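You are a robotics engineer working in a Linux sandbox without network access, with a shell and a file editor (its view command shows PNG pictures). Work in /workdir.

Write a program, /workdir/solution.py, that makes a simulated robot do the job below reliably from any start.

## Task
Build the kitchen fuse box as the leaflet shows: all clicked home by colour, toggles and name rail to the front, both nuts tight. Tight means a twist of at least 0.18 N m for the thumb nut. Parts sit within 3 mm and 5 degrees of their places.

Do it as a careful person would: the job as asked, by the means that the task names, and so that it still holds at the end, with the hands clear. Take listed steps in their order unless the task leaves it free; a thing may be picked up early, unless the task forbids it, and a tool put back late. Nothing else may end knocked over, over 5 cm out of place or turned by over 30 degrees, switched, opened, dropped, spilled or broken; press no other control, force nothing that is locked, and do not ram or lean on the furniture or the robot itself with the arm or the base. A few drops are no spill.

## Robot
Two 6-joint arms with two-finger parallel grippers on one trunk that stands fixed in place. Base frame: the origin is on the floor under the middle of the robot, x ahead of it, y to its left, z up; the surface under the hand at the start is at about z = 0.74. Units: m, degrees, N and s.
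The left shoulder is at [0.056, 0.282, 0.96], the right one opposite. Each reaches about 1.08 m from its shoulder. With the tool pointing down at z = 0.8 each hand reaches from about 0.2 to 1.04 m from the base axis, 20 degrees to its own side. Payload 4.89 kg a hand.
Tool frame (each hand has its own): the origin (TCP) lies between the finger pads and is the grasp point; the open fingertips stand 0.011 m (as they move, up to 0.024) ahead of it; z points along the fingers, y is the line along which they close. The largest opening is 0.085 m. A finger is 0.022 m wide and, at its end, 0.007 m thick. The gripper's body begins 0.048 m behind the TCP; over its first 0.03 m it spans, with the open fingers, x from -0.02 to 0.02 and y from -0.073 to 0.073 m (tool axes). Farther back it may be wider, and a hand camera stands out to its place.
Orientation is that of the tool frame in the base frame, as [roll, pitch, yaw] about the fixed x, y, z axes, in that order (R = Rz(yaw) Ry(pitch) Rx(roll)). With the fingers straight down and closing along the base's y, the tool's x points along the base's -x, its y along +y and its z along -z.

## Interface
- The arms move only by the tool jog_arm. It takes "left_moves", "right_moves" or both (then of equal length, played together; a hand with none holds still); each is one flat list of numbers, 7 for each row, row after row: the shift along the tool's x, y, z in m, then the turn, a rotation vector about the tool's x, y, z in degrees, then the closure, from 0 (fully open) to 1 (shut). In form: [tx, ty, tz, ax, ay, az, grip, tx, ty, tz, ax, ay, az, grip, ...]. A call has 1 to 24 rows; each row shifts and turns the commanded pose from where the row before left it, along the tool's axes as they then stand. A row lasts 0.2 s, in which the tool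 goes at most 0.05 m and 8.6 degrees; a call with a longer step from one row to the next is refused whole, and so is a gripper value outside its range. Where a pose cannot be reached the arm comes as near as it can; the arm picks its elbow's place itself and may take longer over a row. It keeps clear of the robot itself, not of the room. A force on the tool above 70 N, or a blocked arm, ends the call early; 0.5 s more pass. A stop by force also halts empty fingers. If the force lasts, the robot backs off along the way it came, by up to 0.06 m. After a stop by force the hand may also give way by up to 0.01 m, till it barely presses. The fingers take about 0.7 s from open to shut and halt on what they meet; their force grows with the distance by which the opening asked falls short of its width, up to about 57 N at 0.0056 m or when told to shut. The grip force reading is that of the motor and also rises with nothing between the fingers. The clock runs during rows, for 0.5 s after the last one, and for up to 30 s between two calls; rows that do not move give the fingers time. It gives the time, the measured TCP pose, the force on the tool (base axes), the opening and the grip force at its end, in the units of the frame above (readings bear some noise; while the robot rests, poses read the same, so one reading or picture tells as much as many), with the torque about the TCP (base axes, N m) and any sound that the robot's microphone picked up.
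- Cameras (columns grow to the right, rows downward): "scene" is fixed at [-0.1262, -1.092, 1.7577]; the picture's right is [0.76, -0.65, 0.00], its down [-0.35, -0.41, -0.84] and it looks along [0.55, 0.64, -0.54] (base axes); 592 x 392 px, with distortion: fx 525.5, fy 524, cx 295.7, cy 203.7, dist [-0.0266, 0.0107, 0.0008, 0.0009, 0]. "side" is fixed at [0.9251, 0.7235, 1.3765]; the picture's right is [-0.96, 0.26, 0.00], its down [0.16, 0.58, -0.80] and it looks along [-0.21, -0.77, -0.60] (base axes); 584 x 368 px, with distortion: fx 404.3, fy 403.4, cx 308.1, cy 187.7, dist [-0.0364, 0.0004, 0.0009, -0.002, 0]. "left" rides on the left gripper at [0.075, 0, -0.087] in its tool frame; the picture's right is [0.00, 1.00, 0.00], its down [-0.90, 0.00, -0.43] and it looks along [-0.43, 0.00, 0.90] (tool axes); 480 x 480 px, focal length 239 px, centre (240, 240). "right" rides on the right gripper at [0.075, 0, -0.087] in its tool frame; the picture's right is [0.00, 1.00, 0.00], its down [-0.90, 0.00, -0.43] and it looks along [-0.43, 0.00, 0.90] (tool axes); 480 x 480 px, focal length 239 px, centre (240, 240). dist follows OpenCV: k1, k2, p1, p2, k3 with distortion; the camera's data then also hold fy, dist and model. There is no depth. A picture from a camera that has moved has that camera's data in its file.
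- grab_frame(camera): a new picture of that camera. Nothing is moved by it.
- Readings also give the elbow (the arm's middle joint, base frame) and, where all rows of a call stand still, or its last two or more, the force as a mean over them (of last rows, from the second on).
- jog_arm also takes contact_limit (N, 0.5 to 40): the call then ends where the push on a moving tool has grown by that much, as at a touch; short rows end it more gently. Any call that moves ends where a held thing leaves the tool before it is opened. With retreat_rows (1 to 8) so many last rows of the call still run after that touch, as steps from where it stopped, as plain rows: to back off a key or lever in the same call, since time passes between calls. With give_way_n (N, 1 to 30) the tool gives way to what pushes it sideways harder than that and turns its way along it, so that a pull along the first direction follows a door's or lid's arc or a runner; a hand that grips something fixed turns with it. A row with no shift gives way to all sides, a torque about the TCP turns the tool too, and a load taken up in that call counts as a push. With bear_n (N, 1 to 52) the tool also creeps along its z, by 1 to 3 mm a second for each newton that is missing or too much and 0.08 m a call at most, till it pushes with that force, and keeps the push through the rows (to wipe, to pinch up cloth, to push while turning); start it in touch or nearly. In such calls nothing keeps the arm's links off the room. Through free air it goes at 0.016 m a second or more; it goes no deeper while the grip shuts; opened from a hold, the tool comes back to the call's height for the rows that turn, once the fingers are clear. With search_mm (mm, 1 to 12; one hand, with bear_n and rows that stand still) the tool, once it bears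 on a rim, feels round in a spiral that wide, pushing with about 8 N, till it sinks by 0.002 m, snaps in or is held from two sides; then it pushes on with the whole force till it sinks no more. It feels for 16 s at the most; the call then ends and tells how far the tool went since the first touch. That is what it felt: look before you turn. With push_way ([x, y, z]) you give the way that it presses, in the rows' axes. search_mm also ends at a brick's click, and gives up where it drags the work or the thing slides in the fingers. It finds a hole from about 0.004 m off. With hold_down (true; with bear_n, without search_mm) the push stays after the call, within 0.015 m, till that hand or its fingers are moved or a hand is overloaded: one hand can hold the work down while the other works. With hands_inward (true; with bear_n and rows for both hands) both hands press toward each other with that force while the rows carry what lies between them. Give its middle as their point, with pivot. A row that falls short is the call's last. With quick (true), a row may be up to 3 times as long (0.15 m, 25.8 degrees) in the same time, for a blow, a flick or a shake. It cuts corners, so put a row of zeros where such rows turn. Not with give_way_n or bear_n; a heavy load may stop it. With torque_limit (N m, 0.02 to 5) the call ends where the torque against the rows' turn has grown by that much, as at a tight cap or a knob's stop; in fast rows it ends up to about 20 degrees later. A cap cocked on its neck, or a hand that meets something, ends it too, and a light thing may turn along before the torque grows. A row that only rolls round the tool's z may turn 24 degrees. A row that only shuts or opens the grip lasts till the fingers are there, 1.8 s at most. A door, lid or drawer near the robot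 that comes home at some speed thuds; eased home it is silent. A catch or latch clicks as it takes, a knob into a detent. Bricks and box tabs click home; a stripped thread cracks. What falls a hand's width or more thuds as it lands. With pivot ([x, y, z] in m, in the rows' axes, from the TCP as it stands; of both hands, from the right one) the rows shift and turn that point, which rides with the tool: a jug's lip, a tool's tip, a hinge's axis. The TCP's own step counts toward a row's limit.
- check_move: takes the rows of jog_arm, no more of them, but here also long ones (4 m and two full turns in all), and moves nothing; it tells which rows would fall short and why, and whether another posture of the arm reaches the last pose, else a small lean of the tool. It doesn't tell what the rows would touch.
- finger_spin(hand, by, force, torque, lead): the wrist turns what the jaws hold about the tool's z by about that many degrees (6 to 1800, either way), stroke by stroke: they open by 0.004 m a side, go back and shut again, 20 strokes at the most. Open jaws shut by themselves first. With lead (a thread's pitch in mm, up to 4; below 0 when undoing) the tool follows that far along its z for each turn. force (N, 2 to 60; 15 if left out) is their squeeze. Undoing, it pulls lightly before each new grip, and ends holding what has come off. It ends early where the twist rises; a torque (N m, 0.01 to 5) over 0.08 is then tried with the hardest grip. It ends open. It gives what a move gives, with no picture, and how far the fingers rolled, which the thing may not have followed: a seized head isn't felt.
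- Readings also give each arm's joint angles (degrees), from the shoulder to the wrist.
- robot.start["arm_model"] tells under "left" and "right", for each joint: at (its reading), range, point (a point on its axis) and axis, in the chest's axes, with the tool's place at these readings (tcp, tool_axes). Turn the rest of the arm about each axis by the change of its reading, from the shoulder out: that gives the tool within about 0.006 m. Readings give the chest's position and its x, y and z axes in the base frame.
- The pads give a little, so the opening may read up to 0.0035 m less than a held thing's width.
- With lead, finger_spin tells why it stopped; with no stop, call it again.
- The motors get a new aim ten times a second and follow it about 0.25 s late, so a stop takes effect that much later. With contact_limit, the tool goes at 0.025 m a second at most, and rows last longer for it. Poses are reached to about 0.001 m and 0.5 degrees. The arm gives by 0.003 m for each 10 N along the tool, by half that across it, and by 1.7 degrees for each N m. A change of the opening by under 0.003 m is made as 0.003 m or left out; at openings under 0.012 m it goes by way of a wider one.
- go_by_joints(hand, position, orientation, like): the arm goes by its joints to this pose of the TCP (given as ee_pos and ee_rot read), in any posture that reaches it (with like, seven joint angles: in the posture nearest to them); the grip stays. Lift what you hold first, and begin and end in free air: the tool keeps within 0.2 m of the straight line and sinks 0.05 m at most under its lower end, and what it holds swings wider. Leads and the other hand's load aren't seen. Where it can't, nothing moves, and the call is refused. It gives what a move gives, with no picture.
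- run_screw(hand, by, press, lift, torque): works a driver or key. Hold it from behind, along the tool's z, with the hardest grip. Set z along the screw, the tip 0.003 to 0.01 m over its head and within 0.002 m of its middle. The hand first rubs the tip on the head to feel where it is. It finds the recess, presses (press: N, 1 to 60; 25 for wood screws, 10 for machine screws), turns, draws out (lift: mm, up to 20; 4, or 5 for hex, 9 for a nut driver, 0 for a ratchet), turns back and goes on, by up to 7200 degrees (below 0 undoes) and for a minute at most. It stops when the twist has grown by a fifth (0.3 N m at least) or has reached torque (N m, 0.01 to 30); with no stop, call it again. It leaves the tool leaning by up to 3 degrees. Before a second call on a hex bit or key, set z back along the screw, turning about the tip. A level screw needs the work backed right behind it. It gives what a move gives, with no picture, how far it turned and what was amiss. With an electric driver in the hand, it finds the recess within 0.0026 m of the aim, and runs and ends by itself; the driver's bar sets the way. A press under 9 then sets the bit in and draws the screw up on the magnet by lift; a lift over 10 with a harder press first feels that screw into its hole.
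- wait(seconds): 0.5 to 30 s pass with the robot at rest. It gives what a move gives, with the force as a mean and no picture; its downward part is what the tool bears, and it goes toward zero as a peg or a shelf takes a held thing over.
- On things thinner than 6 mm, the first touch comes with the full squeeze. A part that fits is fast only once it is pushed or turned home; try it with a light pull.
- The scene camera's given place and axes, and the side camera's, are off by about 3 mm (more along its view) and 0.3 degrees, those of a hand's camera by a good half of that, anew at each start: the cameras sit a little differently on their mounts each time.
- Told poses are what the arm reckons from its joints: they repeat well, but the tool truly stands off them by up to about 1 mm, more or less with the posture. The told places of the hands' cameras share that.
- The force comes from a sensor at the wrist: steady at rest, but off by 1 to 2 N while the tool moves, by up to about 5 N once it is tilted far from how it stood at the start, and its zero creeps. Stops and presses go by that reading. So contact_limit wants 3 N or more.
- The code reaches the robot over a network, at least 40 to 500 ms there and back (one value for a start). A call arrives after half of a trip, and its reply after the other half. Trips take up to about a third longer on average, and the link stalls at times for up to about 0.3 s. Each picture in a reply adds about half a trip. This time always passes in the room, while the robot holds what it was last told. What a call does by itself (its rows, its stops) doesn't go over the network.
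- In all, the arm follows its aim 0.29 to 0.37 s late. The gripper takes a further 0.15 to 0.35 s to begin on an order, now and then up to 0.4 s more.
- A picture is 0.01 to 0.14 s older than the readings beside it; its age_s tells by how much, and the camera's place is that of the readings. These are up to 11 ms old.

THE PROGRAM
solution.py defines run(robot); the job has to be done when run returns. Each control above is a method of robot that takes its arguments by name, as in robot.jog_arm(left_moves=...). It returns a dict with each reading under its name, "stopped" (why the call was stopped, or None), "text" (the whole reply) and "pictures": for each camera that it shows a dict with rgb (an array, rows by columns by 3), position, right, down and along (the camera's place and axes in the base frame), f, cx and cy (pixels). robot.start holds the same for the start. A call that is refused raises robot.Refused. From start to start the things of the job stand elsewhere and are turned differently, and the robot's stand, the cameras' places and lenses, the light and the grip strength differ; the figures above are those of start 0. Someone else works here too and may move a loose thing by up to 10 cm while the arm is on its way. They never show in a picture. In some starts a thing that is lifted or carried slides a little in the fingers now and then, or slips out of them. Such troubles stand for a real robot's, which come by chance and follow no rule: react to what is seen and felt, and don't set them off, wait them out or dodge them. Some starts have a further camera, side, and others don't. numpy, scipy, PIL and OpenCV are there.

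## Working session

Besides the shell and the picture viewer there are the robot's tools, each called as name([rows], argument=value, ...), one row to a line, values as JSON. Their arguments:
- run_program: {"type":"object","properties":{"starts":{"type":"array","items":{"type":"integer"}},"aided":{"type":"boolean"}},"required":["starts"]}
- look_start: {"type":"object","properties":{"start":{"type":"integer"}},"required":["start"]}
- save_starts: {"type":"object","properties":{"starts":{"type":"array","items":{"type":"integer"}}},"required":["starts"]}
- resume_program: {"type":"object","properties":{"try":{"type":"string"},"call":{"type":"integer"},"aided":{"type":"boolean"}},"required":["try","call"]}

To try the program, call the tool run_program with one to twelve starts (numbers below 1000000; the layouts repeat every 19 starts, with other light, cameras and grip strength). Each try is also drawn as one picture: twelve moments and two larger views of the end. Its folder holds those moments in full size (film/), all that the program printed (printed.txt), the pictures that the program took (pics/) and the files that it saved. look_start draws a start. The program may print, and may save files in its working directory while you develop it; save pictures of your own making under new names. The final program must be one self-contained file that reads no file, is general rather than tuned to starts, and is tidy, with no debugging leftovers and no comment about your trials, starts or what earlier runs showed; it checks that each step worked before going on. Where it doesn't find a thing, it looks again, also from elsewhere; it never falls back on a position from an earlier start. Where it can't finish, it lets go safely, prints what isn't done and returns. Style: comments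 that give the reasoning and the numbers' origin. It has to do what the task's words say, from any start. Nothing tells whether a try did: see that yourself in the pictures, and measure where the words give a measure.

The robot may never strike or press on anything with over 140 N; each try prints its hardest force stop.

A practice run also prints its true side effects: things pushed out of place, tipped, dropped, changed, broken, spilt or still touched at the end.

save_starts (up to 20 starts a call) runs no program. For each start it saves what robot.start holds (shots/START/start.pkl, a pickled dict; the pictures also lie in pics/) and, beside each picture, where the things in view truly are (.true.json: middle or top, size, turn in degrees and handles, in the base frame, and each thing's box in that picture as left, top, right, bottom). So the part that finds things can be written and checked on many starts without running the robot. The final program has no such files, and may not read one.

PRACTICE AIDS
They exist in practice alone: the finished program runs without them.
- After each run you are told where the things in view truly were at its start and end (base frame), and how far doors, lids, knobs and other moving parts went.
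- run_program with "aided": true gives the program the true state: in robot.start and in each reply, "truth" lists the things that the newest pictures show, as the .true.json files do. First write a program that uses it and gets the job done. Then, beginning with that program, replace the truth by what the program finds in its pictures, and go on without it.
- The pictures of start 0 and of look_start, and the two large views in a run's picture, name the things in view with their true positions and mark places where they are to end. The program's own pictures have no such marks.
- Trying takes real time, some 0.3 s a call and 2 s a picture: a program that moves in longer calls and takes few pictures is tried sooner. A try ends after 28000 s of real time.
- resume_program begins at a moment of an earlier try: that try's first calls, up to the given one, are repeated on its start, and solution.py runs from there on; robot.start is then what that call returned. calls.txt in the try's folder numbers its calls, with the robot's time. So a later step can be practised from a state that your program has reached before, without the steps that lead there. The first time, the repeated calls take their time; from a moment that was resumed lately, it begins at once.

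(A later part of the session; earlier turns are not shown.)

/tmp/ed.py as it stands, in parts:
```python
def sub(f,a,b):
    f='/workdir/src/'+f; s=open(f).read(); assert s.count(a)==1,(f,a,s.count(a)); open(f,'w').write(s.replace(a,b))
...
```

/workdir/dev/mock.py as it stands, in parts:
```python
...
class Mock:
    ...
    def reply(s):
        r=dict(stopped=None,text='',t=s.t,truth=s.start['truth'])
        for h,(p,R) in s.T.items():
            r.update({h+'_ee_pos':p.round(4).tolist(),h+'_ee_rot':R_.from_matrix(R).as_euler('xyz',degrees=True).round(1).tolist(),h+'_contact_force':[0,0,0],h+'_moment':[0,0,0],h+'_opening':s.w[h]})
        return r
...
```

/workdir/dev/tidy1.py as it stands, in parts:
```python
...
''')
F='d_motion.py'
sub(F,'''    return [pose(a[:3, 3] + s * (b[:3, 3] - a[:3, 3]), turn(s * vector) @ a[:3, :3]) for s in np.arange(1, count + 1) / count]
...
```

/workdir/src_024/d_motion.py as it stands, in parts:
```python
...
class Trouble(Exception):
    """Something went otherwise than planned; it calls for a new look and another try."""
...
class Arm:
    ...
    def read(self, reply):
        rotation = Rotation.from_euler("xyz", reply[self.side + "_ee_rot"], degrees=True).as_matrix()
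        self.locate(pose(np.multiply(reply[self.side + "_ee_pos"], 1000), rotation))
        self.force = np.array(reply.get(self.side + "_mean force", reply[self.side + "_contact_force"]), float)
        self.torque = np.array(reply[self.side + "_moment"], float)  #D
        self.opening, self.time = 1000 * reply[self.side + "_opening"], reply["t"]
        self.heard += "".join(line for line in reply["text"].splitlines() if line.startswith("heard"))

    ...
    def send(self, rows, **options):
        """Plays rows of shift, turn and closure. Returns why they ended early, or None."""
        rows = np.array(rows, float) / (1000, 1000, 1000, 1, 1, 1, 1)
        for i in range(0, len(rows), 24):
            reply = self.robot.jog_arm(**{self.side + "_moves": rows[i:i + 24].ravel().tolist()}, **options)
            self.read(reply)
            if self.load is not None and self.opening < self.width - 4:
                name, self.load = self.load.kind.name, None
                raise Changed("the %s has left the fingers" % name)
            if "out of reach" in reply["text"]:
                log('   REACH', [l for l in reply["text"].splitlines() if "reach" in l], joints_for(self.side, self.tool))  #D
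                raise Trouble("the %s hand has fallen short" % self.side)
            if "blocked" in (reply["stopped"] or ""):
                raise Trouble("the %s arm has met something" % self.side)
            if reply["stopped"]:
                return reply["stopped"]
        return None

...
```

```bash
cd /workdir && cat src/g_world.py
```

```text
# ---------------------------------------------------------------------------------------------------- what lies where

# Till the box is found, the hands stay above everything; while a part is missing, above the tallest part.
TALLEST = 85
EVERYTHING = Shape([box((250, 1500), (-900, 900), (0, MAT + 210), "table")], spacing=500)
ANY_PART = Shape([box((-410, 410), (-390, 215), (TABLE, TALLEST), "table")], spacing=500)
BEHIND = Shape(LEAFLET, spacing=200)


class Part:
    def __init__(self, kind, frame, score):
        self.kind, self.frame, self.score = kind, frame, score
        self.pictures = []  # for a part that leans: those from which its pose was worked out


def separation(a, b):
    return b.kind.bulk.distance(apply(inverse(b.frame) @ a.frame, a.kind.bulk.edge_points)).min()


def clash(a, b):
    """Whether two parts would take up the same room."""
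    def reaches_into(one, other):
        core = 0.6 * one.kind.bulk.edge_points + 0.4 * one.kind.centre
        return other.kind.bulk.distance(apply(inverse(other.frame) @ one.frame, core)).min() < -1

    distance = np.linalg.norm(apply(a.frame, a.kind.shape.middle) - apply(b.frame, b.kind.shape.middle))
    return distance < a.kind.shape.radius + b.kind.shape.radius and (reaches_into(a, b) or reaches_into(b, a))


def same_pose(kind, a, b):
    """Whether two poses of a part are within 10 mm and 20 degrees of each other, its twins considered."""
    centre = pose(kind.centre)
    return any(np.less(apart(a @ centre, b @ twin @ centre), (10, 20)).all() for twin in kind.twins)


def level(frame):
    """The level pose on the mat that has the same place and heading."""
    return pose((*frame[:2, 3], MAT), turn(np.degrees(np.arctan2(frame[1, 0], frame[0, 0])) * Z))


class World:
    """What the pictures have told so far: the workplace, the box as far as it is built, and the loose parts."""

    def __init__(self):
        self.site = None  # the pose of the furniture, which is that of the box when first seen
        self.box = Part(BASE, None, 0)
        self.parts = []
        self.needed = collections.Counter(kind for kind, _ in STEPS)
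        self.leads = []  # the places that call for a closer look
        self.inspected = []  # and those that have had one in the present search
        self.glimpses = []  # what has looked somewhat like a missing part
        self.refuted = []  # the parts that a later picture did not show where they had been seen
        self.reserves = []  # those that the present search has seen there again, but not clearly
        self.last_known = {}  # for each kind, the pose in which one was lost

    def at_hand(self, kind):
        return [part for part in self.parts if part.kind is kind]

    def missing(self):
        return self.needed - collections.Counter(part.kind for part in self.parts)

    def has_room(self, part):
        return not any(clash(part, other) for other in self.parts)

    def note_lead(self, part):
        place = apply(part.frame, part.kind.centre)[:2]
        if all(np.linalg.norm(place - lead) > 60 for lead in self.leads):
            self.leads.append(place)

    def lose(self, part):
        self.parts.remove(part)
        self.last_known[part.kind] = part.frame
        self.note_lead(part)

    def build_in(self, part, place):
        """From now on the part belongs to the box, and helps to tell where that is."""
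        solids = self.box.kind.solids + [(apply(place, corners), colour) for corners, colour in part.kind.solids]
        self.box.kind = Kind("box", solids, None, BASE.centre, [])
        self.parts.remove(part)
        self.needed[part.kind] -= 1

    def build_in_cover(self, cover, place):
        """The same for the cover, if it sits in its place within the play of its holes. Returns whether it does."""
        found = inverse(self.box.frame) @ cover.frame
        log('   cover', (found - place)[:3, 3], turn_of(found))  #D
        sits = np.less(apart(found, place), (4.5, 3)).all()
        if sits:
            self.build_in(cover, shifted(place, (found - place)[:3, 3] * (1, 1, 0)))
        return sits

    def skittles(self, without):
        """Where breakers stand loose, in the furniture's frame."""
        return [(inverse(self.site) @ part.frame)[:2, 3] for part in self.parts
                if part.kind in BREAKERS.values() and part.frame[2, 2] > 0.9 and part is not without]

    def scene(self, *without):
        return [(WORKPLACE, self.site)] + [(p.kind.shape, p.frame) for p in [self.box] + self.parts if p not in without]

    def obstacles(self, without=None, unknown=False):
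        if self.site is None:
            return Obstacles([(EVERYTHING, np.eye(4))])
        fixed = [(shape, self.site) for shape in [WORKPLACE, BEHIND] + [ANY_PART] * unknown]
        return Obstacles(fixed + [(p.kind.bulk, p.frame) for p in [self.box] + self.parts if p is not without])

    def free_places(self, part, rotation):
        """The poses on the bare table in front of the board in which a part, turned that way, is clear of all else."""
        kind = part.kind
        corners = (kind.bulk.corners - kind.centre) @ rotation.T @ self.site[:3, :3]
        y, z = min(-225, -155 - corners[:, 1].max()), TABLE - corners[:, 2].min()
        for x in (0, -150, 150, -270, 270):
            there = Part(kind, pose(apply(self.site, (x, y, z)) - rotation @ kind.centre, rotation), 0)
            near = [other for other in self.parts if other is not part and apart(there.frame, other.frame)[0] < 380]
            gaps = (min(separation(there, other), separation(other, there)) for other in near)
            if y + corners[:, 1].min() > -375 and all(gap > 45 for gap in gaps):
                yield there.frame

    def find_box(self, picture):
        """Searches the whole picture for the box."""
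        overhead, kind = Overhead(picture, (250, -550), (1250, 550), []), self.box.kind
        score, share, frame = best_of(
            fit_lying([picture], kind, frame, [(WORKPLACE, frame if self.site is None else self.site)])
            for _, frame in overhead.matches(kind, 0, 3))
        log('find_box %.2f %.2f' % (score, share), frame[:3, 3])  #D
        if score > SEEN and share > 0.6:
            self.box.frame, self.box.score = level(frame), score

    def sight_box(self, picture):
        """Fits the box near where it was. It is loose and may have been nudged."""
        kind, scene, start = self.box.kind, self.scene(self.box), level(self.box.frame)
        seen = fitted([picture], kind, start, scene, (2.5, 2.5, 0.7, 0.15, 0.15, 1), 5)
        if seen.score < 0.5:
            wider = fit([picture], kind.shape, start, scene, (8, 8, 0.5, 0.1, 0.1, 4), 16)
            other = fitted([picture], kind, wider, scene, (3, 3, 0.7, 0.15, 0.15, 2), 5)
            seen = other if other.score > seen.score + 0.12 else seen
        log('   box %.2f %.2f' % seen[:2], (inverse(self.site) @ seen.frame)[:3, 3], turn_of(inverse(self.site) @ seen.frame))  #D
        return seen

    def follow_box(self, picture):
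        """Corrects the box's pose by a picture that shows a part of it."""
        seen = self.sight_box(picture)
        if seen.score < 0.25:
            self.box.score = 0
            raise Changed("the box is not where it was")
        self.box.frame = seen.frame

    def was_refuted(self, part):
        return any(other.kind is part.kind and same_pose(part.kind, part.frame, other.frame) for other in self.refuted)

    def review(self, picture, chosen=None):
        """Corrects the pose of the chosen part, and checks that the others in the picture are where they were.

        A part that is hidden is not doubted, nor is one that was found again where it had been missed.
        """
        for part in sorted(self.parts, key=lambda part: part is chosen):
            kind, scene, proven = part.kind, self.scene(part), self.was_refuted(part)
            score, share = agreement(picture, kind, part.frame, scene)
            if share < 0.3 or (part is not chosen and (share < 0.7 or score > 0.35 or proven)):
                continue
            if not part.pictures:
                seen = fit_lying([picture], kind, part.frame, scene, 7)
            elif part is chosen:
                part.pictures = [picture] + part.pictures[-5:]
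                seen = nudged(picture, kind, fit_leaning(part.pictures, kind, part.frame, scene).frame, scene)
            else:
                seen = nudged(picture, kind, part.frame, scene)
            log('   review', part.kind.name, '%.2f %.2f' % (seen.score, share), (seen.frame - part.frame)[:3, 3], turn_of(seen.frame @ inverse(part.frame)))  #D
            # A fit that lands far off may have met the wrong edges; only the chosen part gets a second look anyway.
            if seen.score > 0.36 and (part is chosen or same_pose(kind, part.frame, seen.frame)):
                # From afar a picture can bear a pose out, but not better it.
                if part is chosen or np.linalg.norm(part.frame[:3, 3] - picture.eye) < 350:
                    part.frame, part.score = seen.frame, max(seen.score, SEEN if part is chosen else part.score)
            elif not (proven and seen.score > 0.2):
                self.refuted.append(part)
                self.lose(part)

    def on_table(self, part):
        """The leaflet's pictures, behind the board, are not parts. Only a bar lies near enough to fall off there."""
        x, y, z = apply(inverse(self.site) @ part.frame, part.kind.centre)
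        return z > TABLE - 10 and (abs(x) > 260 or y < (235 if part.kind in BARS else 200))

    def guesses(self, overhead, kind, stances, floors, count):
        """That many different poses of a kind of part whose templates match, the best first.

        A stance's later matches rank lower, or a plain one that suits any pale patch would crowd out the rest.
        """
        matches, scene, frames = [], self.scene(), []
        for stance in stances:
            own = [match for floor in floors for match in overhead.matches(kind, stance, self.needed[kind] + 2, floor)]
            matches += [(match - 0.02 * rank, frame)
                        for rank, (match, frame) in enumerate(sorted(own, key=lambda match: -match[0])) if match > 0.45]
        for _, frame in sorted(matches, key=lambda match: -match[0])[:12 * count]:
            if len(frames) < count:
                # The cover is large enough for its match to tell its height.
                part = Part(kind, frame if kind is COVER else rested(overhead.picture, kind, frame, scene), 0)
                new = not any(same_pose(kind, part.frame, other) for other in frames)
                if new and self.on_table(part) and self.has_room(part):
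                    frames.append(part.frame)
        return frames

    def short_falls(self, picture, kind, place):
        """The poses round a place in which a lost part would be if it had only dropped a little way and stayed so."""
        frame = self.last_known.get(kind)
        if frame is None or np.linalg.norm(frame[:2, 3] - place) > 100:
            return []
        offsets = itertools.product((0, -9, 9), (0, -9, 9), [0])  # as far apart as a fit reaches
        return [rested(picture, kind, shifted(frame, offset), self.scene()) for offset in offsets]

    def accept(self, pictures, found, known=()):
        """Takes the best explanations first; each new one has to hold with the others in the scene.

        A leaning pose has more freedom to suit the pictures than a flat one, so it has to suit them better.
        """
        def merit(part):
            return part.score + 0.05 * (part in known) - 0.04 * bool(part.pictures)

        for part in sorted([*known, *found], key=merit, reverse=True):
            # Several pictures give a wrong pose of a boxy part up to 0.5.
            enough = SEEN + 0.05 * (len(pictures) > 1 and not part.kind.round)
            if part.score >= enough and self.missing()[part.kind] and self.has_room(part):
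                score, share, _ = judged(pictures, part.kind, part.frame, self.scene())
                if part in known or (score > 0.42 - 0.12 * (len(pictures) > 1) and share > 0.42):
                    suspect = part not in known and part.score < SURE and self.was_refuted(part)
                    (self.reserves if suspect else self.parts).append(part)
                    if part not in known: log('   reserve' if suspect else '   found', part.kind.name, '%.2f' % part.score, apply(inverse(self.site) @ part.frame, part.kind.shape.middle), 'up', part.frame[2, :3])  #D
        if not self.missing():
            self.leads = []

    def search(self, picture, contested=(), usual=False):
        """Looks for missing parts that lie flat, and for a better pose for those contested parts that are in doubt.

        usual: only as they are laid out for work, which is upright or, for some, on the side.
        """
        doubtful = [part for part in contested if part in self.parts and part.score < SURE and not part.pictures]
        self.parts = [part for part in self.parts if part not in doubtful]
        scene, corners, found = self.scene(), apply(self.site, [(-450, -430, 0), (450, 300, 0)]), []
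        overhead = Overhead(picture, corners.min(0), corners.max(0), [] if usual else scene)
        for kind in self.missing():
            stances = range({SWITCH: 3, NEUTRAL_BAR: 2, EARTH_BAR: 2}.get(kind, 1) if usual else len(kind.rests))
            for frame in self.guesses(overhead, kind, stances, [0], 5):
                score, share, frame = fit_lying([picture], kind, frame, scene)
                # One picture cannot tell a part on top of another from that other one.
                grounded = apply(frame, kind.bulk.corners)[:, 2].min() < MAT + (15 if kind is BUSBAR else 3)
                found.append(Part(kind, frame, score * min(1, 0.3 + share) * (share > 0.5 and grounded)))
        self.accept([picture], found, doubtful)
        for part in found:
            if part in self.parts and not steady(part.kind, part.frame, self.scene(part)):
                self.lose(part)
        self.glimpses += [part for part in found if part.score > 0.2 and part not in self.parts]

    def likely_places(self, kind, glimpses):
        """Where something like a kind of part has been glimpsed that is nothing else, the most alike first."""
        places = []
        for part in sorted(glimpses, key=lambda part: -part.score):
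            place = apply(part.frame, kind.centre)[:2]
            new = all(np.linalg.norm(place - other) > 55 for other in places + self.inspected + self.leads)
            if part.kind is kind and new and self.has_room(part):
                places.append(place)
        return places

    def end_search(self, kind):
        """If the kind that is needed has turned up nowhere else, an unclear sighting of it is worth a try."""
        for part in sorted(self.reserves, key=lambda part: -part.score):
            if part.kind is kind and not self.at_hand(kind) and self.has_room(part):
                self.parts.append(part)
        self.leads, self.inspected, self.glimpses, self.reserves = [], [], [], []

    def study(self, pictures, place):
        """Takes in pictures of a place where something has happened. A fallen part may hide or have shifted the box."""
        box = self.sight_box(pictures[0])
        if box.share > 0.6 and box.score > 0.5:
            self.box.frame = box.frame
        elif box.share > 0.6:
            self.find_box(pictures[0])
        self.review(pictures[0])
        self.search_closely(pictures, place)

    def search_closely(self, pictures, place):
        """Looks for the missing parts round a place, however they may have fallen, in pictures from several sides.

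        The many ways of leaning, and then another picture's templates, are tried only while a part is in doubt.
        """
        first, last = (Overhead(pictures[i], place - 170, place + 170, self.scene()) for i in (0, -1))
        found = []
        for overhead, leaning in ((first, False), (first, True), (last, False)):
            self.parts = [part for part in self.parts if part not in found or part.score > SURE]
            scene = self.scene()
            for kind in self.missing():
                stances = range(len(kind.rests), len(kind.stances)) if leaning else range(len(kind.rests))
                frames = self.guesses(overhead, kind, stances, (-5, 30, 75)[:3 - leaning], 16 if leaning else 10)
                if overhead is first and not leaning:
                    frames += self.short_falls(pictures[0], kind, place)
                for score, _, frame in fit_all(pictures, kind, frames, scene):
                    part = Part(kind, frame, score)
                    resting = apart(frame, rested(pictures[0], kind, frame, scene))[0] < 7
                    if not (resting and lies_flat(kind, frame) and steady(kind, frame, scene)):
                        part.pictures = pictures
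                    # The cover may be poised on the studs, which are too thin to count as ground.
                    if self.on_table(part) and (resting or (kind is COVER and separation(self.box, part) < 3)):
                        found.append(part)
            self.accept(pictures, [part for part in found if part not in self.parts])
        self.inspected.append(place)
        for kind in self.missing():  # what looks promising gets a look of its own
            for lead in self.likely_places(kind, [part for part in found if part.score > 0.33])[:1]:
                self.leads.append(lead)
```

```bash
cd /workdir && for f in runs/0{1,2}*/log.txt; do grep -A1 "STOP.*left the tool" $f | grep -q " pic " && { echo $f; grep -B4 -A6 "STOP.*left the tool" $f | sed -E 's/ +/ /g' | cut -c1-150; }; done | head -60; grep -h "shut" runs/0*/log.txt | awk '$4<5{print $4}' | sort -n | uniq -c
```

```text
runs/014_start223/log.txt
 573.1 c165 pic 61 right
 573.1 c165 review busbar 0.45 0.93 [-1.1 1.51 -1.4 ] [0.56 2.52 0.4 ]
 579.9 c168 shut 0.0 [-0.8 0.01 4.94]
 579.9 c168 TROUBLE the fingers have missed the busbar
 581.2 c169 STOP stopped in row 3 (right hand): the held thing left the tool; the commanded pose is now the measured one
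 584.7 c171 pic 62 right
 587.0 c173 pic 63 right
 598.3 c177 pic 64 left
 601.1 c179 pic 65 left
 601.1 c179 inspect [-315.35 -141.48] 4
 601.1 c179 found busbar 0.62 [-315.75 -140.09 -2.03] up [-0.01 -0.42 0.91]
runs/024_start348/log.txt
 295.7 c133 review earth leakage switch 0.60 1.00 [ 0.55 -0.26 0.09] [ 0.01 -0.02 -0.17]
 302.3 c135 shut 45.2 [ 0.26 -0.12 0.57]
 303.9 c136 weight earth leakage switch [-0.1 0.1 -2.6]
 303.9 c136 carry (20, 50)
 306.8 c137 STOP stopped in row 11 (right hand): the held thing left the tool; the commanded pose is now the measured one
 306.8 c137 TROUBLE the earth leakage switch has left the fingers
 307.9 c138 STOP stopped in row 2 (right hand): the held thing left the tool; the commanded pose is now the measured one
 310.4 c140 pic 38 right
 312.4 c142 pic 39 right
 314.5 c144 pic 40 right
 316.9 c146 pic 41 right
 316.9 c146 inspect [ -49.39 -170.12] 4
 316.9 c146 box 0.71 0.82 [-0.39 -0.21 0.83] [0.1 0.07 0.03]
--
 596.6 c296 review busbar 0.82 0.94 [-1.63 -0.56 -0.01] [ 0.03 0.01 -0.05]
 601.5 c299 shut 7.2 [0.17 0.07 0.39]
 603.0 c300 weight busbar [ 0.2 0.2 -1.4]
 603.0 c300 carry (30, 92)
 609.3 c302 STOP stopped in row 1 (right hand): the held thing left the tool; the commanded pose is now the measured one
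 609.3 c302 TROUBLE the busbar has left the fingers
 613.5 c305 pic 64 right
 615.6 c307 pic 65 right
 617.7 c309 pic 66 right
 620.0 c311 pic 67 right
 620.0 c311 inspect [ -39.99 -118.9 ] 4
--
 654.2 c313 review busbar 0.86 0.85 [-0.91 1.67 0.15] [-0.05 -0.01 0.07]
 659.2 c316 shut 1.6 [0.42 0.79 0.55]
 660.8 c317 weight busbar [ 0.3 -0.2 -2. ]
 660.8 c317 carry (26, 35)
 665.3 c318 STOP stopped in row 18 (right hand): the held thing left the tool; the commanded pose is now the measured one
 665.3 c318 TROUBLE the right hand was stopped on its way: stopped in row 18 (right hand): the held thing left the tool; the commanded pose is now the
 665.3 c318 carry (12, 20)
 670.4 c320 put [-0.12 0.08 -7.19] [-0.7 1.1 0.1]
 677.6 c325 pic 69 right
 679.6 c327 pic 70 right
 681.7 c329 pic 71 right
     19 0.0
      4 1.6
      1 2.0
```

```bash
cd /workdir && export OMP_NUM_THREADS=1 OPENBLAS_NUM_THREADS=1 && python - <<'E'
import sys
sys.path.insert(0,'dev')
from ed import *
sub('d_motion.py','''            self.read(reply)
            if self.load is not None and self.opening < self.width - 4:
''','''            self.read(reply)
            stopped = reply["stopped"] or ""
            # The pads give by up to 3.5 mm, so the opening does not tell when a thinner load is gone.
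            gone = self.opening < self.width - 4 or (self.width < 5 and "left the tool" in stopped)
            if self.load is not None and gone:
''')
sub('d_motion.py','''            if "blocked" in (reply["stopped"] or ""):
                raise Trouble("the %s arm has met something" % self.side)
            if reply["stopped"]:
                return reply["stopped"]
''','''            if "blocked" in stopped:
                raise Trouble("the %s arm has met something" % self.side)
            if stopped:
                return stopped
''')
E
grep -n "tries some" src/*.py; sed -n '/^def fit_all/,/^def /p' src/e_vision.py
```

```text
src/e_vision.py:526:    """The same from several poses. A slight tilt, as on a rail, is easily missed, so a doubtful best tries some."""
def fit_all(pictures, kind, frames, scene):
    """The same from several poses. A slight tilt, as on a rail, is easily missed, so a doubtful best tries some."""
    sightings = [fit_leaning(pictures, kind, frame, scene) for frame in frames]
    if sightings and 0.3 < best_of(sightings).score < SURE:
        frame = best_of(sightings).frame
        starts = [turned(frame, 7 * way, apply(frame, kind.centre)) for way in (X, -X, Y, -Y)]
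        sightings += [fit_leaning(pictures, kind, start, scene) for start in starts]
    return sightings


def fit_held(picture, kind, frame, scene):
```

```bash
cd /workdir && cat src/a_geom.py src/b_parts.py | grep -v '#D$'
```

```text
"""Builds the kitchen fuse box as its leaflet shows: bars, leakage switch, six breakers, busbar, cover and two nuts.

The hand cameras find the box and the loose parts by fitting solid models of them to the pictures. Each part is then
pinched by a grasp that suits both where it lies and where it is to go, or first set down in a better pose, carried
low, lined up by a look at it and the box, and pressed till it clicks. The nuts are turned till the wrist feels their
twist. Each step is checked; after a slip, a touch or a moved part, the program looks again and plans anew.
"""
import collections
import contextlib
import dataclasses
import functools
import itertools

import cv2
import numpy as np
from scipy import sparse
from scipy.sparse.csgraph import dijkstra
from scipy.spatial import ConvexHull
from scipy.spatial.transform import Rotation

# Lengths are mm and angles degrees throughout; only the robot's own calls are in m. A pose is a 4 x 4 matrix.
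X, Y, Z = np.eye(3)


# ---------------------------------------------------------------------------------------------------- poses

def turn(vector):
    """The rotation matrix of a rotation vector in degrees."""
    return cv2.Rodrigues(np.radians(np.asarray(vector, float)))[0]


def turn_of(rotation):
    """The rotation vector, in degrees, of a rotation matrix."""
    return np.degrees(Rotation.from_matrix(rotation[:3, :3]).as_rotvec())


def pose(place=(0, 0, 0), rotation=None):
    result = np.eye(4)
    result[:3, 3] = place
    if rotation is not None:
        result[:3, :3] = rotation
    return result


def inverse(frame):
    return pose(-frame[:3, :3].T @ frame[:3, 3], frame[:3, :3].T)


def apply(frame, points):
    return np.asarray(points, float) @ frame[:3, :3].T + frame[:3, 3]


def shifted(frame, by):
    return pose(frame[:3, 3] + by, frame[:3, :3])


def turned(frame, vector, about):
    """The frame turned by a rotation vector (world axes) about a point."""
    rotation = turn(vector)
    return pose(about + rotation @ (frame[:3, 3] - about), rotation @ frame[:3, :3])


def apart(a, b):
    """The distance and the angle between two poses."""
    cosine = (np.trace(a[:3, :3].T @ b[:3, :3]) - 1) / 2
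    return np.linalg.norm(a[:3, 3] - b[:3, 3]), np.degrees(np.arccos(np.clip(cosine, -1, 1)))


def unit(vector):
    return np.asarray(vector, float) / (np.linalg.norm(vector, axis=-1, keepdims=True) + 1e-12)


# ---------------------------------------------------------------------------------------------------- shapes

def box(xs, ys, zs, colour):
    return np.array(list(itertools.product(xs, ys, zs)), float), colour


def prism(xs, outline, colour):
    """A convex outline in y and z, drawn out along x."""
    return np.array([(x, y, z) for x in xs for y, z in outline], float), colour


def cylinder(x, y, radius, zs, colour, sides=20):
    angles = (np.arange(sides) + 0.5) * 2 * np.pi / sides
    return np.array([(x + radius * np.cos(a), y + radius * np.sin(a), z) for z in zs for a in angles]), colour


def both(span):
    """A span and its mirror image."""
    return [tuple(span), (-span[1], -span[0])]


class Shape:
    """A rigid thing as a union of coloured convex solids, with what ray casting and edge fitting need of it."""

    def __init__(self, solids, spacing=3.0):
        planes, self.first, edges = [], [], []
        self.first_corner = np.cumsum([0] + [len(corners) for corners, _ in solids[:-1]])
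        for (corners, _), offset in zip(solids, self.first_corner):
            hull = ConvexHull(corners)
            self.first.append(sum(map(len, planes)))
            planes.append(hull.equations[np.unique(hull.equations.round(4) + 0.0, axis=0, return_index=True)[1]])
            for i, (triangle, neighbours) in enumerate(zip(hull.simplices, hull.neighbors)):
                for k, j in enumerate(neighbours):
                    if i < j and hull.equations[i, :3] @ hull.equations[j, :3] < 0.9999:
                        edges.append(np.delete(triangle, k) + offset)
        self.solid_of = np.repeat(np.arange(len(solids)), [len(p) for p in planes])
        self.normals, self.offsets = np.vstack(planes)[:, :3], np.vstack(planes)[:, 3]
        self.colours = np.array([COLOURS[colour] for _, colour in solids], float)
        self.corners = np.vstack([corners for corners, _ in solids])
        self.low, self.high = self.corners.min(0), self.corners.max(0)
        self.middle, self.radius = (self.low + self.high) / 2, np.linalg.norm(self.high - self.low) / 2
        # Points along the edges, without those that lie buried in another solid or come twice.
        ends, shares = [], []
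        for a, b in edges:
            count = int(np.linalg.norm(self.corners[b] - self.corners[a]) / spacing + 0.4)
            ends += [(a, b)] * count
            shares += list((np.arange(count) + 0.5) / max(count, 1))
        ends, shares = np.array(ends), np.array(shares)[:, None]
        points = self.corners[ends[:, 0]] * (1 - shares) + self.corners[ends[:, 1]] * shares
        keep = np.unique(points.round(1) + 0.0, axis=0, return_index=True)[1]
        keep = np.sort(keep[self.distance(points[keep]) > -0.05])
        self.ends, self.edge_points = ends[keep], points[keep]
        self.edge_ways = unit(self.corners[self.ends[:, 1]] - self.corners[self.ends[:, 0]])

    def distance(self, points):
        """How far the points are outside (never overrated); below zero inside."""
        return np.maximum.reduceat(points @ self.normals.T + self.offsets, self.first, axis=1).min(1)

    def cast(self, origin, ways):
        """For rays from one origin: how far each goes to its first hit (inf for none) and which face that is."""
        slope = ways @ self.normals.T
        slope[np.abs(slope) < 1e-9] = 1e-9
        reach = -(self.normals @ origin + self.offsets) / slope
        entries = np.where(slope < 0, reach, -np.inf)
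        enter = np.maximum.reduceat(entries, self.first, axis=1)
        leave = np.minimum.reduceat(np.where(slope > 0, reach, np.inf), self.first, axis=1)
        enter[(enter > leave) | (enter < 0)] = np.inf
        solid = enter.argmin(1)
        return enter.min(1), np.where(self.solid_of == solid[:, None], entries, -np.inf).argmax(1)


# ---------------------------------------------------------------------------------------------------- the kit
# All sizes were measured by fitting these solids to close pictures taken from many sides. The box's frame has its
# origin on the mat under the middle of the base, x along the rail (to the right, seen from the front), y to the
# back and z up. Each part's frame has the same axes when the part is home, and its origin under the part's middle.

# What the cameras show for each material in middling light, on a face that looks up.
COLOURS = dict(white=(198, 200, 202), plate=(180, 184, 187), wall=(186, 188, 188), cover=(195, 196, 192),
               wood=(142, 127, 104), steel=(148, 154, 160), dark=(94, 98, 104), black=(50, 51, 53), mat=(64, 92, 76),
               table=(150, 160, 155), blue=(60, 103, 178), green=(64, 126, 72), yellow=(218, 179, 49),
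               red=(164, 67, 64), grey=(119, 124, 132), orange=(205, 116, 56), brass=(135, 115, 62), screw=(66, 64, 64),
               copper=(172, 78, 36), sheen=(70, 70, 74), hole=(30, 32, 32))
ROW = ["yellow", "blue", "blue", "grey", "grey", "red"]  # the breakers after the leakage switch, as on the leaflet
PITCH = 18  # of the breakers on the rail
PLATE = 25.5  # the top of the base's plate, on which bars, breakers and cover sit
TABLE = -10.7  # the table's top
MAT = 740 - TABLE  # the top of the wiring board in the robot's frame, from the table's height as the task gives it
STUD_X, STUD_TOP, COVER_TOP = 100, 98.5, PLATE + 61


def base_solids():
    solids = [box((-130, 130), (-90, 90), (0, 17), "wood"), box((-117.6, 117.6), (-77.6, 77.6), (17, PLATE), "plate"),
              box((-73, 73), (-17.5, 17.5), (PLATE, 32.2), "steel")]
    print_depth = (PLATE - 1, PLATE + 0.1)
    for side, colour in ((-1, "blue"), (1, "green")):
        solids += [box((side * 73, side * 79.7), (-21.8, 21.8), (PLATE, 45.3), "dark"),
                   cylinder(side * STUD_X, 0, 8, (PLATE, 83), "plate", 12),
                   cylinder(side * STUD_X, 0, 3, (83, STUD_TOP), "steel", 8),
                   box((side * 30, side * 60), (55, 63), print_depth, colour)]
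        # A bar's holder: two U-shaped walls, 3 thick and 6 high.
        solids += [box(np.add(xs, side * 45), (48.5, 69.5), (PLATE, 31.4), "wall") for xs in both((35.5, 38.5))]
        solids += [box(np.add(xs, side * 45), np.add(ys, 59), (PLATE, 31.4), "wall")
                   for xs in both((12.2, 35.5)) for ys in both((7.5, 10.5))]
    solids.append(box((-71.7, -36.7), (-71.4, -60.6), print_depth, "white"))
    for i, colour in enumerate(ROW):
        solids.append(box(np.add((-35.7, -18.7), i * PITCH), (-71.4, -60.6), print_depth, colour))
    return solids


def device_solids(half, colour):
    """A breaker or the leakage switch: two feet, a body with the busbar's slot in front, a nose, toggle and screws."""
    xs, nose = (-half, half), half - 0.5
    solids = [box((1 - half, half - 1), ys, (0, 6.5), "white") for ys in both((18.1, 41.1))]
    solids += [box(xs, ys, (32, 43.8), "white") for ys in ((-41.1, -34.8), (-31.3, -22.5), (22.5, 41.1))]
    solids += [cylinder(x, 32, 3.2, (43, 44), "black", 8) for x in ((0,) if half < 10 else (-9, 9))]
    return solids + [box(xs, (-41.1, 41.1), (6.5, 32), "white"), box((-nose, nose), (-22.5, 22.5), (32, 65.8), colour),
                     box((3 - nose, nose - 3), (-15.5, -8.5), (65.8, 72), "black")]


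def cover_solids():
    """A lid with a window, two square holes and the name rail, on four walls."""
    lid = (58, 61)
    solids = [box((-118, 118), ys, lid, "cover") for ys in both((23.7, 78))]
    solids += [box(xs, ys, lid, "cover") for xs in both((73, 118)) for ys in both((4.2, 23.7))]
    solids += [box(xs, (-4.2, 4.2), lid, "cover") for xs in both((73, 95.7)) + both((104.1, 118))]
    solids += [box(xs, (-78, 78), (0, lid[0]), "cover") for xs in both((115.5, 118))]
    solids += [box((-115.5, 115.5), ys, (0, lid[0]), "cover") for ys in both((75.5, 78))]
    return solids + [box((-73, 73), (-51.8, -36), (61, 72.8), "dark"),
                     box((-71, 71), (-49.5, -38.3), (72, 72.9), "white")]


class Kind:
    """A kind of part.

    shape: its looks. plain: the same without details too small to show their colour. bulk: its outer form, for
    collisions. centre: its centre of mass, roughly. zones: where it can be pinched, as (axis of the pinch, low corner,
    high corner); it is put home by the first. twins: the turns that leave it looking and working the same. entry: the
    way into its place, as offsets from there. caught: from this height over its place on, its sides are guided.
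    tilt: the most by which a fall may leave it tilted.
    """

    def __init__(self, name, solids, bulk, centre, zones, twins=(), entry=(), caught=0, tilt=180):
        self.name, self.solids, self.centre, self.zones = name, solids, np.array(centre, float), zones
        self.entry, self.caught, self.tilt = np.array(entry, float), caught, tilt
        self.shape = Shape(solids)
        self.plain = Shape([solid for solid in solids if solid[1] != "screw"])
        self.bulk = Shape(bulk or solids, spacing=7)
        self.twins = [np.eye(4)] + [turned(np.eye(4), vector, self.shape.middle) for vector in twins]
        self.round = name == "thumb nut"
        self.rests, self.topples = self.find_rests(), []

    def standing(self, down):
        """The pose in which one of its directions points down, its centre is over the origin and its foot at z = 0."""
        axis = np.cross(down, -Z)
        angle = np.degrees(np.arctan2(np.linalg.norm(axis), -down[2]))
        frame = pose(rotation=turn(180 * Y if down[2] > 0.999999 else unit(axis) * angle))
        return shifted(frame, (*-apply(frame, self.centre)[:2], -apply(frame, self.bulk.corners)[:, 2].min()))

    def possible(self, down):
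        return -down[2] > np.cos(np.radians(self.tilt)) - 1e-6

    def among(self, down, frames, angle):
        """Whether, its twins considered, a direction is that near to the one which points down in any of the poses."""
        least = np.cos(np.radians(angle))
        return any(-frame[2, :3] @ twin[:3, :3] @ down > least for twin in self.twins for frame in frames)

    def find_rests(self):
        """The poses in which it can lie on a level top: upright first, then the steadiest."""
        hull, rests = ConvexHull(self.bulk.corners), []
        for down in hull.equations[np.unique(hull.equations.round(4) + 0.0, axis=0, return_index=True)[1], :3]:
            rest, upright = self.standing(down), down[2] < -0.999999
            corners = apply(rest, self.bulk.corners)
            footing = -ConvexHull(corners[corners[:, 2] < 0.01, :2]).equations[:, 2].max()
            tipping = np.degrees(np.arctan2(footing, apply(rest, self.centre)[2]))
            new = not self.among(down, [other for _, other in rests], 1)
            if (tipping > 9 or upright) and self.possible(down) and new:
                rests.append((1000 if upright else tipping, rest))
        return [rest for _, rest in sorted(rests, key=lambda item: -item[0])]

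    def stances(self):
        """Its rests, then the ways in which it may lean: a golden spiral of directions, 14 degrees apart."""
        stances = list(self.rests)
        for i, z in enumerate(np.linspace(-0.995, 0.995, 210)):
            down = turn(137.5 * i * Z) @ (np.sqrt(1 - z * z), 0, z)
            if self.possible(down) and not self.among(down, stances, 9):
                stances.append(self.standing(down))
        return stances


def device(name, half, colour):
    xs = (-half, half)
    bulk = [box(xs, (-41, 41), (0, 44), "white"), box(xs, (-22.5, 22.5), (44, 66), colour),
            box((3.2 - half, half - 3.2), (-15.4, -8.6), (66, 72.5), "black")]
    zones = [(1, (-half, -22.5, 44), (half, 22.5, 66)), (0, (-half, -30, 8), (half, 41, 44)),
             (0, (-half, -22.5, 25), (half, 22.5, 66)), (2, (-half, 23, 0), (half, 41, 44)),
             (2, (-half, -41, 0), (half, -23, 44))]
    # It comes from the front, over the rail's end stops and 4 mm off its left neighbour, and only then closes that gap.
    entry = [(4, -98, 25), (4, 0, 25), (0, 0, 23)]
    return Kind(name, device_solids(half, colour), bulk, (0, 0, 30), zones, entry=entry, caught=4.5)


def bar(name, colour):
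    """A holder with rounded edges, which make it look a little smaller, under a brass strip with seven screws."""
    solids = [box((-34.7, 34.7), (-6.8, 6.8), (0.2, 17.8), colour),
              box((-31.9, 31.9), (-3.9, 3.9), (17.8, 22), "brass")]
    solids += [box((x - 2.1, x + 2.1), (-2.1, 2.1), (21.9, 22.1), "screw") for x in 8.6 * np.arange(-3, 4)]
    bulk = [box((-35, 35), (-7, 7), (0, 18), colour), box((-32, 32), (-4, 4), (18, 22), "brass")]
    zones = [(1, (-35, -7, 0), (35, 7, 18)), (0, (-35, -7, 0), (35, 7, 18)), (2, (-32, -4, 0), (32, 4, 22))]
    return Kind(name, solids, bulk, (0, 0, 10.5), zones, [180 * Z], entry=[(0, 0, 32), (0, 0, 13)], caught=4)


SWITCH = device("earth leakage switch", 17.5, "white")
BREAKERS = {colour: device(colour + " breaker", 8.5, colour) for colour in dict.fromkeys(ROW)}
BARS = NEUTRAL_BAR, EARTH_BAR = bar("neutral bar", "blue"), bar("earth bar", "green")
# The busbar is a flange with a ridge on top, by which it is pushed home, and a tooth below for each breaker's width.
COMB = [box((-71.3, 71.3), (-13, 13), (8, 11.8), "orange"), box((-71.3, 71.3), (-13, -6.1), (11.8, 21), "orange")]
TEETH = [box((x - 2.5, x + 2.5), (8.2, 9.8), (0, 8), "copper") for x in PITCH * np.arange(-3.5, 4)]
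BUSBAR = Kind("busbar", COMB + TEETH, COMB + [box((-65.5, 65.5), (8.1, 9.9), (0, 8), "copper")], (0, -2, 11),
              [(1, (-71, -13, 12), (71, -6, 21)), (1, (-71, -13, 8), (71, 13, 12)), (2, (-71, -13, 8), (71, -6, 21)),
               (1, (-65, 8.1, 0), (65, 9.9, 8)), (2, (-65, 2, 0), (65, 8, 11.8))],
              entry=[(0, -14, 30), (0, 0, 15)], caught=6)
BUSBAR.rests[0] = pose(12.5 * Z)  # upright, it hangs by its flange in a slotted rest
# No grasp turns it from its edge on to its teeth, or from its back on to its edge; it must be tilted past its balance.
BUSBAR.topples = [BUSBAR.standing(unit(down)) for down in ((0, -0.8, -0.6), (0, -0.9, 0.45))]
COVER = Kind("cover", cover_solids(), None, (0, -2, 42), [(1, (-73, -52, 61), (73, -36, 73))],
             entry=[(0, 0, 92), (0, 0, 23)], caught=6, tilt=50)
# A nut is turned by its upper half, so that the fingers pass over the breakers. Its flat faces catch the light.
NUT = Kind("thumb nut", [cylinder(0, 0, 13.5, (0.05, 13.95), "black", 24), cylinder(0, 0, 13.49, (0, 14), "sheen", 24),
                         cylinder(0, 0, 3.2, (-0.1, 14.1), "hole", 8)], [cylinder(0, 0, 13.6, (0, 14), "black", 12)],
           (0, 0, 7), [(1, (-6, -13.5, 6.5), (6, 13.5, 14)), (1, (-6, -13.5, 0), (6, 13.5, 14))],
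           [180 * turn(yaw * Z) @ Y for yaw in range(0, 180, 15)] + [yaw * Z for yaw in range(30, 360, 30)],
           entry=[(0, 0, 27), (0, 0, 18)], caught=8.5)
BASE = Kind("base", base_solids(), None, (0, 0, 15), [])

# The leaflet's steps in their order, each with the part's place in the box's frame.
STEPS = [(NEUTRAL_BAR, (-45, 59, PLATE)), (EARTH_BAR, (45, 59, PLATE)), (SWITCH, (-54, 0, PLATE)),
         *[(BREAKERS[colour], (-27 + i * PITCH, 0, PLATE)) for i, colour in enumerate(ROW)],
         (BUSBAR, (0, -42, PLATE + 36)), (COVER, (0, 0, PLATE)),
         (NUT, (-STUD_X, 0, COVER_TOP)), (NUT, (STUD_X, 0, COVER_TOP))]

# The workplace, in the box's frame: table, wiring board with the busbar's slotted rest, and the bench to the right.
FURNITURE = [box((-410, 410), (-390, 700), (-50, TABLE), "table"),
             box((-399.5, 399.5), (-140, 199.5), (TABLE, 0), "mat"),
             box((-390, -240), (-83, -71.3), (0, 20.7), "wood"), box((-390, -240), (-68.7, -62), (0, 20.7), "wood")]
BENCH = [box((428, 1200), (-138, 700), (124, 160), "steel"), box((440, 1200), (-120, 700), (-700, 124), "wall"),
         box((520, 1200), (-100, 700), (160, 215), "wall")]
# The leaflet leans back by 30 degrees; this wedge holds all of the space behind the board where it may stand.
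LEAFLET = [prism((-270, 270), [(214, TABLE), (372, 262), (560, 262), (560, TABLE)], "cover")]
WORKPLACE = Shape(FURNITURE + BENCH, spacing=40)
```

```bash
cd /workdir && export OMP_NUM_THREADS=1 OPENBLAS_NUM_THREADS=1 && python - <<'E'
import sys
sys.path.insert(0,'dev')
from ed import *
sub('e_vision.py','''    """The same from several poses. A slight tilt, as on a rail, is easily missed, so a doubtful best tries some."""
''','''    """The same from several poses. A slight tilt is easily missed, so a doubtful best is also fitted from tilts."""
''')
E
cp -r src src_025; dev/final.sh && python dev/lint.py solution.py; cp solution.py tmp/solution_025.py
cd dev && timeout 550 python toy.py 2 1 0 10,11,12 2>&1 | tail -12 | cut -c1-200
```

```text
unused def run 2321
2330 lines; longest 120 ; over 140: 0 ; over 120: 0
  File "/workdir/src/h_job.py", line 531, in run
    job.build()
    ~~~~~~~~~^^
  File "/workdir/src/h_job.py", line 514, in build
    self.fit_in(kind, pose(place))
    ~~~~~~~~~~~^^^^^^^^^^^^^^^^^^^
  File "/workdir/src/h_job.py", line 505, in fit_in
    raise GiveUp("the %s could not be fitted" % kind.name)
GiveUp: the cover could not be fitted

Not done: the cover could not be fitted. Still to fit: cover, thumb nut, thumb nut.
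END t 577.1700105856521 cpu 224.75459642500016
```

```bash
cd /workdir/dev && export OMP_NUM_THREADS=1 OPENBLAS_NUM_THREADS=1 && cat toy.py | cut -c1-200 | head -130
```

```text
# toy world with rendered pictures: runs the whole program offline to find logic errors. usage: toy.py layout seed droprate [first step] [last step]
from p1 import *
import traceback; R_=Rotation
G=data.LAST
class Toy(Mock):
    def __init__(s,L,seed,rate):
        super().__init__(L); s.rng=np.random.default_rng(seed); s.rate=rate
        _,job=setup(L,seed%2); s.things=job.world.parts; s.box=job.world.site; s.held=None; s.heard=''; s.spun=0; s.cpu=0; s.sunk=0
        s.start=dict(s.start); s.start['pictures']={h:s.shot(h) for h in s.T}
    def tool(s,h): return pose(s.T[h][0]*1000,s.T[h][1])
    def scene(s,wo=None): return [(WORKPLACE,s.box),(BASE.shape,s.box)]+[(p.kind.shape,p.frame) for p in s.things if p is not wo]
    def shot(s,h):
        t0=time.process_time(); cam=s.tool(h)@CAMERA; u=np.indices((480,480))[::-1].reshape(2,-1).T+0.5
        rays=unit(np.c_[(u-240)/239,np.ones(len(u))])@cam[:3,:3].T; im=np.zeros((len(u),3)); sc=s.scene()
        for i in range(0,len(u),20000):
            _,c,n,_=trace(sc,cam[:3,3],rays[i:i+20000]); im[i:i+20000]=shaded(c,n)*(1+0.08*n[:,:1]+0.04*n[:,1:2])
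        im=cv2.GaussianBlur(im.reshape(480,480,3),(0,0),0.7)+s.rng.normal(0,3,(480,480,3)); s.cpu+=time.process_time()-t0
        return dict(rgb=im.clip(0,255).astype(np.uint8),position=cam[:3,3]/1000,right=cam[:3,0],down=cam[:3,1],along=cam[:3,2],f=239.,cx=240.,cy=240.)
    def grab_frame(s,camera): s.t+=.4; return dict(pictures={camera:s.shot(camera)})
    def seat_of(s,p):
        for k,pl in STEPS:
            f=s.box@pose(pl)
            if k is p.kind and np.linalg.norm((f-p.frame)[:2,3])<3 and p.frame[2,2]>.99: return f
    def floor(s,p):
        f=s.seat_of(p)
        if f is not None: return p.frame[2,3]-f[2,3]-(max(0,7.9-s.spun/360) if p.kind is NUT else 0 if p.kind is COVER or getattr(p,'home',0) else 1.2)
        pts=apply(p.frame,p.kind.bulk.edge_points); return (pts[:,2]-ground_under(pts,[(Shape2,s.box)])).min()
    def fall(s,p):
        c=apply(p.frame,p.kind.centre)
        for i in range(200):
            r=p.kind.rests[s.rng.integers(p.kind is BUSBAR,len(p.kind.rests))] if p.kind is not COVER else p.kind.rests[0]
            f=pose((*(c[:2]+s.rng.normal(0,20+i,2)),MAT+50),turn(s.rng.uniform(0,360)*Z))@r; pts=apply(f,p.kind.bulk.edge_points); g=ground_under(pts,s.scene(p))
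            if np.ptp(g)<1 and g.min()>MAT-12 and g.max()<MAT+1: break
        p.frame=shifted(f,(g-pts[:,2]).max()*Z); print('  fell',p.kind.name,(inverse(s.box)@p.frame)[:3,3],p.frame[2,:3])
    def jog_arm(s,**k):
        h='left' if 'left_moves' in k else 'right'; rows=np.reshape(k[h+'_moves'],(-1,7)); stopped=None; heard=''; s.calls+=1; s.t+=.8; assert 1<=len(rows)<=24
        drop=s.rng.integers(len(rows)) if s.held and len(rows)>11 and not k.get('torque_limit') and s.rng.random()<s.rate else -1
        for i,r in enumerate(rows):
            assert np.linalg.norm(r[:3])<=.05 and (np.linalg.norm(r[3:6])<=8.6 or not r[:5].any() and abs(r[5])<=24) and 0<=r[6]<=1,r
            n=int(np.linalg.norm(r[:3])/.001)+1 if s.held and len(rows)<8 else 1; s.t+=max(.2,np.linalg.norm(r[:3])/.025*('contact_limit' in k))
            for _ in range(n):
                p,R=s.T[h]; s.T[h]=(p+R@r[:3]/n,R@R_.from_rotvec(r[3:6]/n,degrees=True).as_matrix())
                up=min(s.sunk,max(0,(R@r[:3])[2]/n)); s.sunk-=up; s.T[h]=(s.T[h][0]-up*Z,s.T[h][1])
                if s.held:
                    part,hold=s.held; part.frame=s.tool(h)@hold
                    if part.kind is NUT and s.seat_of(part) is not None and not r[:5].any():
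                        s.spun+=r[5]
                        if s.spun>7.9*360 and k.get('torque_limit'): stopped='torque'
                    gap=s.floor(part) if len(rows)<8 else 1
                    if gap<-0.01 and (R@r[:3])[2]<0:
                        if 'contact_limit' not in k and s.seat_of(part) is not None and part.kind not in (NUT,COVER): part.home=1; heard='heard: snap'; gap=min(0,s.floor(part))
                        s.T[h]=(s.T[h][0]-gap*Z/1000,s.T[h][1]); part.frame=s.tool(h)@hold
                        if 'contact_limit' in k: stopped='touch'; break
                        s.sunk-=gap/1000
            want=.085*(1-r[6])
            if i==drop and s.held: part=s.held[0]; s.held=None; s.fall(part); s.w[h]=0; stopped='left'; break
            if s.held and want>s.w[h]+.001:
                part=s.held[0]; s.held=None
                if s.seat_of(part) is None and s.floor(part)>4: print('  released at',(inverse(s.box)@part.frame)[:3,3],part.frame[2,:3]); s.fall(part)
                elif part.kind is not NUT and s.seat_of(part) is not None: part.frame=shifted(part.frame,-s.floor(part)*Z)
                elif part.kind is NUT and s.seat_of(part) is not None: part.frame=shifted(part.frame,-s.floor(part)*Z)
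            if not s.held:
                if want<s.w[h]-.002 and (r[6]==1 or len(rows)==1):
                    for part in s.things:
                        q=apply(inverse(s.tool(h))@part.frame,SKIN(part.kind)); tip=reach_of_tips(20); q=q[(abs(q[:,0])<11)&(q[:,2]<tip-1)&(q[:,2]>tip-37)&(abs(q[:,1])<s.w[h]*500+.5)]
                        if len(q) and s.w[h]>.05 or len(q) and np.ptp(q[:,1])>3:
                            for _ in range(2):
                                tip=reach_of_tips(min(85,np.ptp(q[:,1]))); q=apply(inverse(s.tool(h))@part.frame,SKIN(part.kind)); q=q[(abs(q[:,0])<11)&(q[:,2]<tip-1)&(q[:,2]>tip-37)&(abs(q[:,1])<s.w[
                                if not len(q): break
                            if not len(q): continue
                            hold=shifted(inverse(s.tool(h))@part.frame,-(q[:,1].max()+q[:,1].min())/2*Y); a=np.abs(hold[1,:3]).argmax(); ax=hold[:3,a]*np.sign(hold[1,a])
                            if part.kind is not NUT: hold=turned(hold,np.degrees(np.cross(ax,Y)),15*Z)
                            s.held=(part,hold); want=np.ptp(q[:,1])/1000*(ax[1]>.995 or part.kind is NUT) or G['JOB'].width/1000
                            if part.kind is NUT and s.seat_of(part) is None: s.spun=0
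                            break
                s.w[h]=want
            if stopped: break
        r=s.reply(); r.update(stopped=stopped,text=heard); s.sunk*=bool(s.held); r[h+'_contact_force']=[0,0,1900*s.sunk]
        if s.spun>7.9*360: r[h+'_moment']=[0,0,.45]
        return r
    def finger_spin(s,hand,**k): s.spun=3000; s.held=None; s.w[hand]=.035; r=s.reply(); r['stopped']='twist'; r['text']='torque asked for'; return r
Shape2=Shape(FURNITURE[:2]); SKIN=functools.lru_cache(None)(lambda k:skin(k.solids+[box((900,950),(0,1),(0,1),'black')],1.5))
if __name__=='__main__':
    L,seed,rate=int(sys.argv[1]),int(sys.argv[2]),float(sys.argv[3]); toy=Toy(L,seed,rate)
    G['log']=lambda *a: print('%5.0f'%toy.t,*a,flush=True) if not a[0].startswith(('   press','   box','   held','   carry','   shut','   contact','   tighten','   put','   regrip')) else None
    if len(sys.argv)>4:
        G['STEPS']=[STEPS[i] for i in eval(sys.argv[4])]; G['log']=lambda *a: print('%5.0f'%toy.t,*a,flush=True)
    G['note']=lambda *a:None; G['find_mount']=lambda shot:CAMERA.copy()
    pick=Job.pick
    def pick2(self,m): G['JOB']=m; pick(self,m)
    Job.pick=pick2; t0=time.process_time()
    G['run'](toy); print('END t',toy.t,'cpu',time.process_time()-t0-toy.cpu)
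```

```bash
cd /workdir/dev && export OMP_NUM_THREADS=1 OPENBLAS_NUM_THREADS=1 && timeout 150 python toy.py 2 1 0 10,11,12 > ../tmp/toy.txt 2>&1; cut -c1-190 ../tmp/toy.txt | head -50
```

```text
    3 STEP cover
    6 find_box 0.86 1.00 [655.  -50.  750.7]
   12    found thumb nut 0.87 [-190.1 -100.3    7. ] up [-0. -0.  1.]
   12    found thumb nut 0.87 [-190.   -40.1    7. ] up [-0. -0.  1.]
   14    found cover 0.84 [-277.1   89.8   36.5] up [0. 0. 1.]
   14    cover [-277.1   89.8  -25.5] [ 0. -0. -0.]
   14  plan cover right seat (0, 0) cost 34 tests 28/660 room 6.0 6.0 zone 0 lean 0 0 w 16.0 32 26 tip [ 14. -44.  64.]
   18    review cover 0.87 0.91 [ 0.   0.1 -0. ] [-0.1  0.  -0. ]
   22    shut 15.816968743198466 [0. 0. 0.]
Trying again: unsupported operand type(s) for -: 'float' and 'NoneType'
   24 ERROR Traceback (most recent call last):
  File "/workdir/src/h_job.py", line 491, in fit_in
    log('   weight', move.part.kind.name, self.arm.force - unloaded)  #D
                                          ~~~~~~~~~~~~~~~^~~~~~~~~~
TypeError: unsupported operand type(s) for -: 'float' and 'NoneType'

   24 TROUBLE unsupported operand type(s) for -: 'float' and 'NoneType'
   24    carry (38, 45)
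   35    put [0.  0.1 0.1] [0. 0. 0.]
   48   inspect [  -0.1 -235. ] 4
   48    box 0.86 1.00 [ 0.  -0.   0.5] [ 0.1 -0.   0. ]
   48    found cover 0.82 [   0.1 -233.1   25.7] up [-0.  0.  1.]
   48    cover [  -0.  -233.   -36.4] [-0.  0. -0.]
   48  plan cover right seat (0, 0) cost 22 tests 2/872 room 6.0 6.0 zone 0 lean 0 0 w 16.0 32 26 tip [  0. -44.  64.]
   52    review cover 0.88 0.91 [0.  0.1 0. ] [0.1 0.  0. ]
   56    shut 15.802895884014376 [0. 0. 0.]
Trying again: unsupported operand type(s) for -: 'float' and 'NoneType'
   58 ERROR Traceback (most recent call last):
  File "/workdir/src/h_job.py", line 491, in fit_in
    log('   weight', move.part.kind.name, self.arm.force - unloaded)  #D
                                          ~~~~~~~~~~~~~~~^~~~~~~~~~
TypeError: unsupported operand type(s) for -: 'float' and 'NoneType'

   58 TROUBLE unsupported operand type(s) for -: 'float' and 'NoneType'
   58    carry (8, 11)
   62    put [ 0.  -0.2 -0.2] [0. 0. 0.]
   76   inspect [   0.2 -235.1] 4
   76    box 0.85 1.00 [ 0.  -0.3  0.3] [ 0. -0.  0.]
   76    found cover 0.82 [   0.1 -233.2   25.8] up [0. 0. 1.]
   76    cover [  -0.1 -232.9  -36.3] [-0. -0. -0.]
   76  plan cover right seat (0, 0) cost 24 tests 2/872 room 4.8 3.9 zone 0 lean 0 0 w 16.0 32 26 tip [  0.  -44.   62.5]
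   80    review cover 0.89 0.91 [-0.  -0.   0.1] [-0.  0. -0.]
   84    shut 15.810482442106832 [0. 0. 0.]
Trying again: unsupported operand type(s) for -: 'float' and 'NoneType'
   86 ERROR Traceback (most recent call last):
  File "/workdir/src/h_job.py", line 491, in fit_in
    log('   weight', move.part.kind.name, self.arm.force - unloaded)  #D
                                          ~~~~~~~~~~~~~~~^~~~~~~~~~
TypeError: unsupported operand type(s) for -: 'float' and 'NoneType'
```

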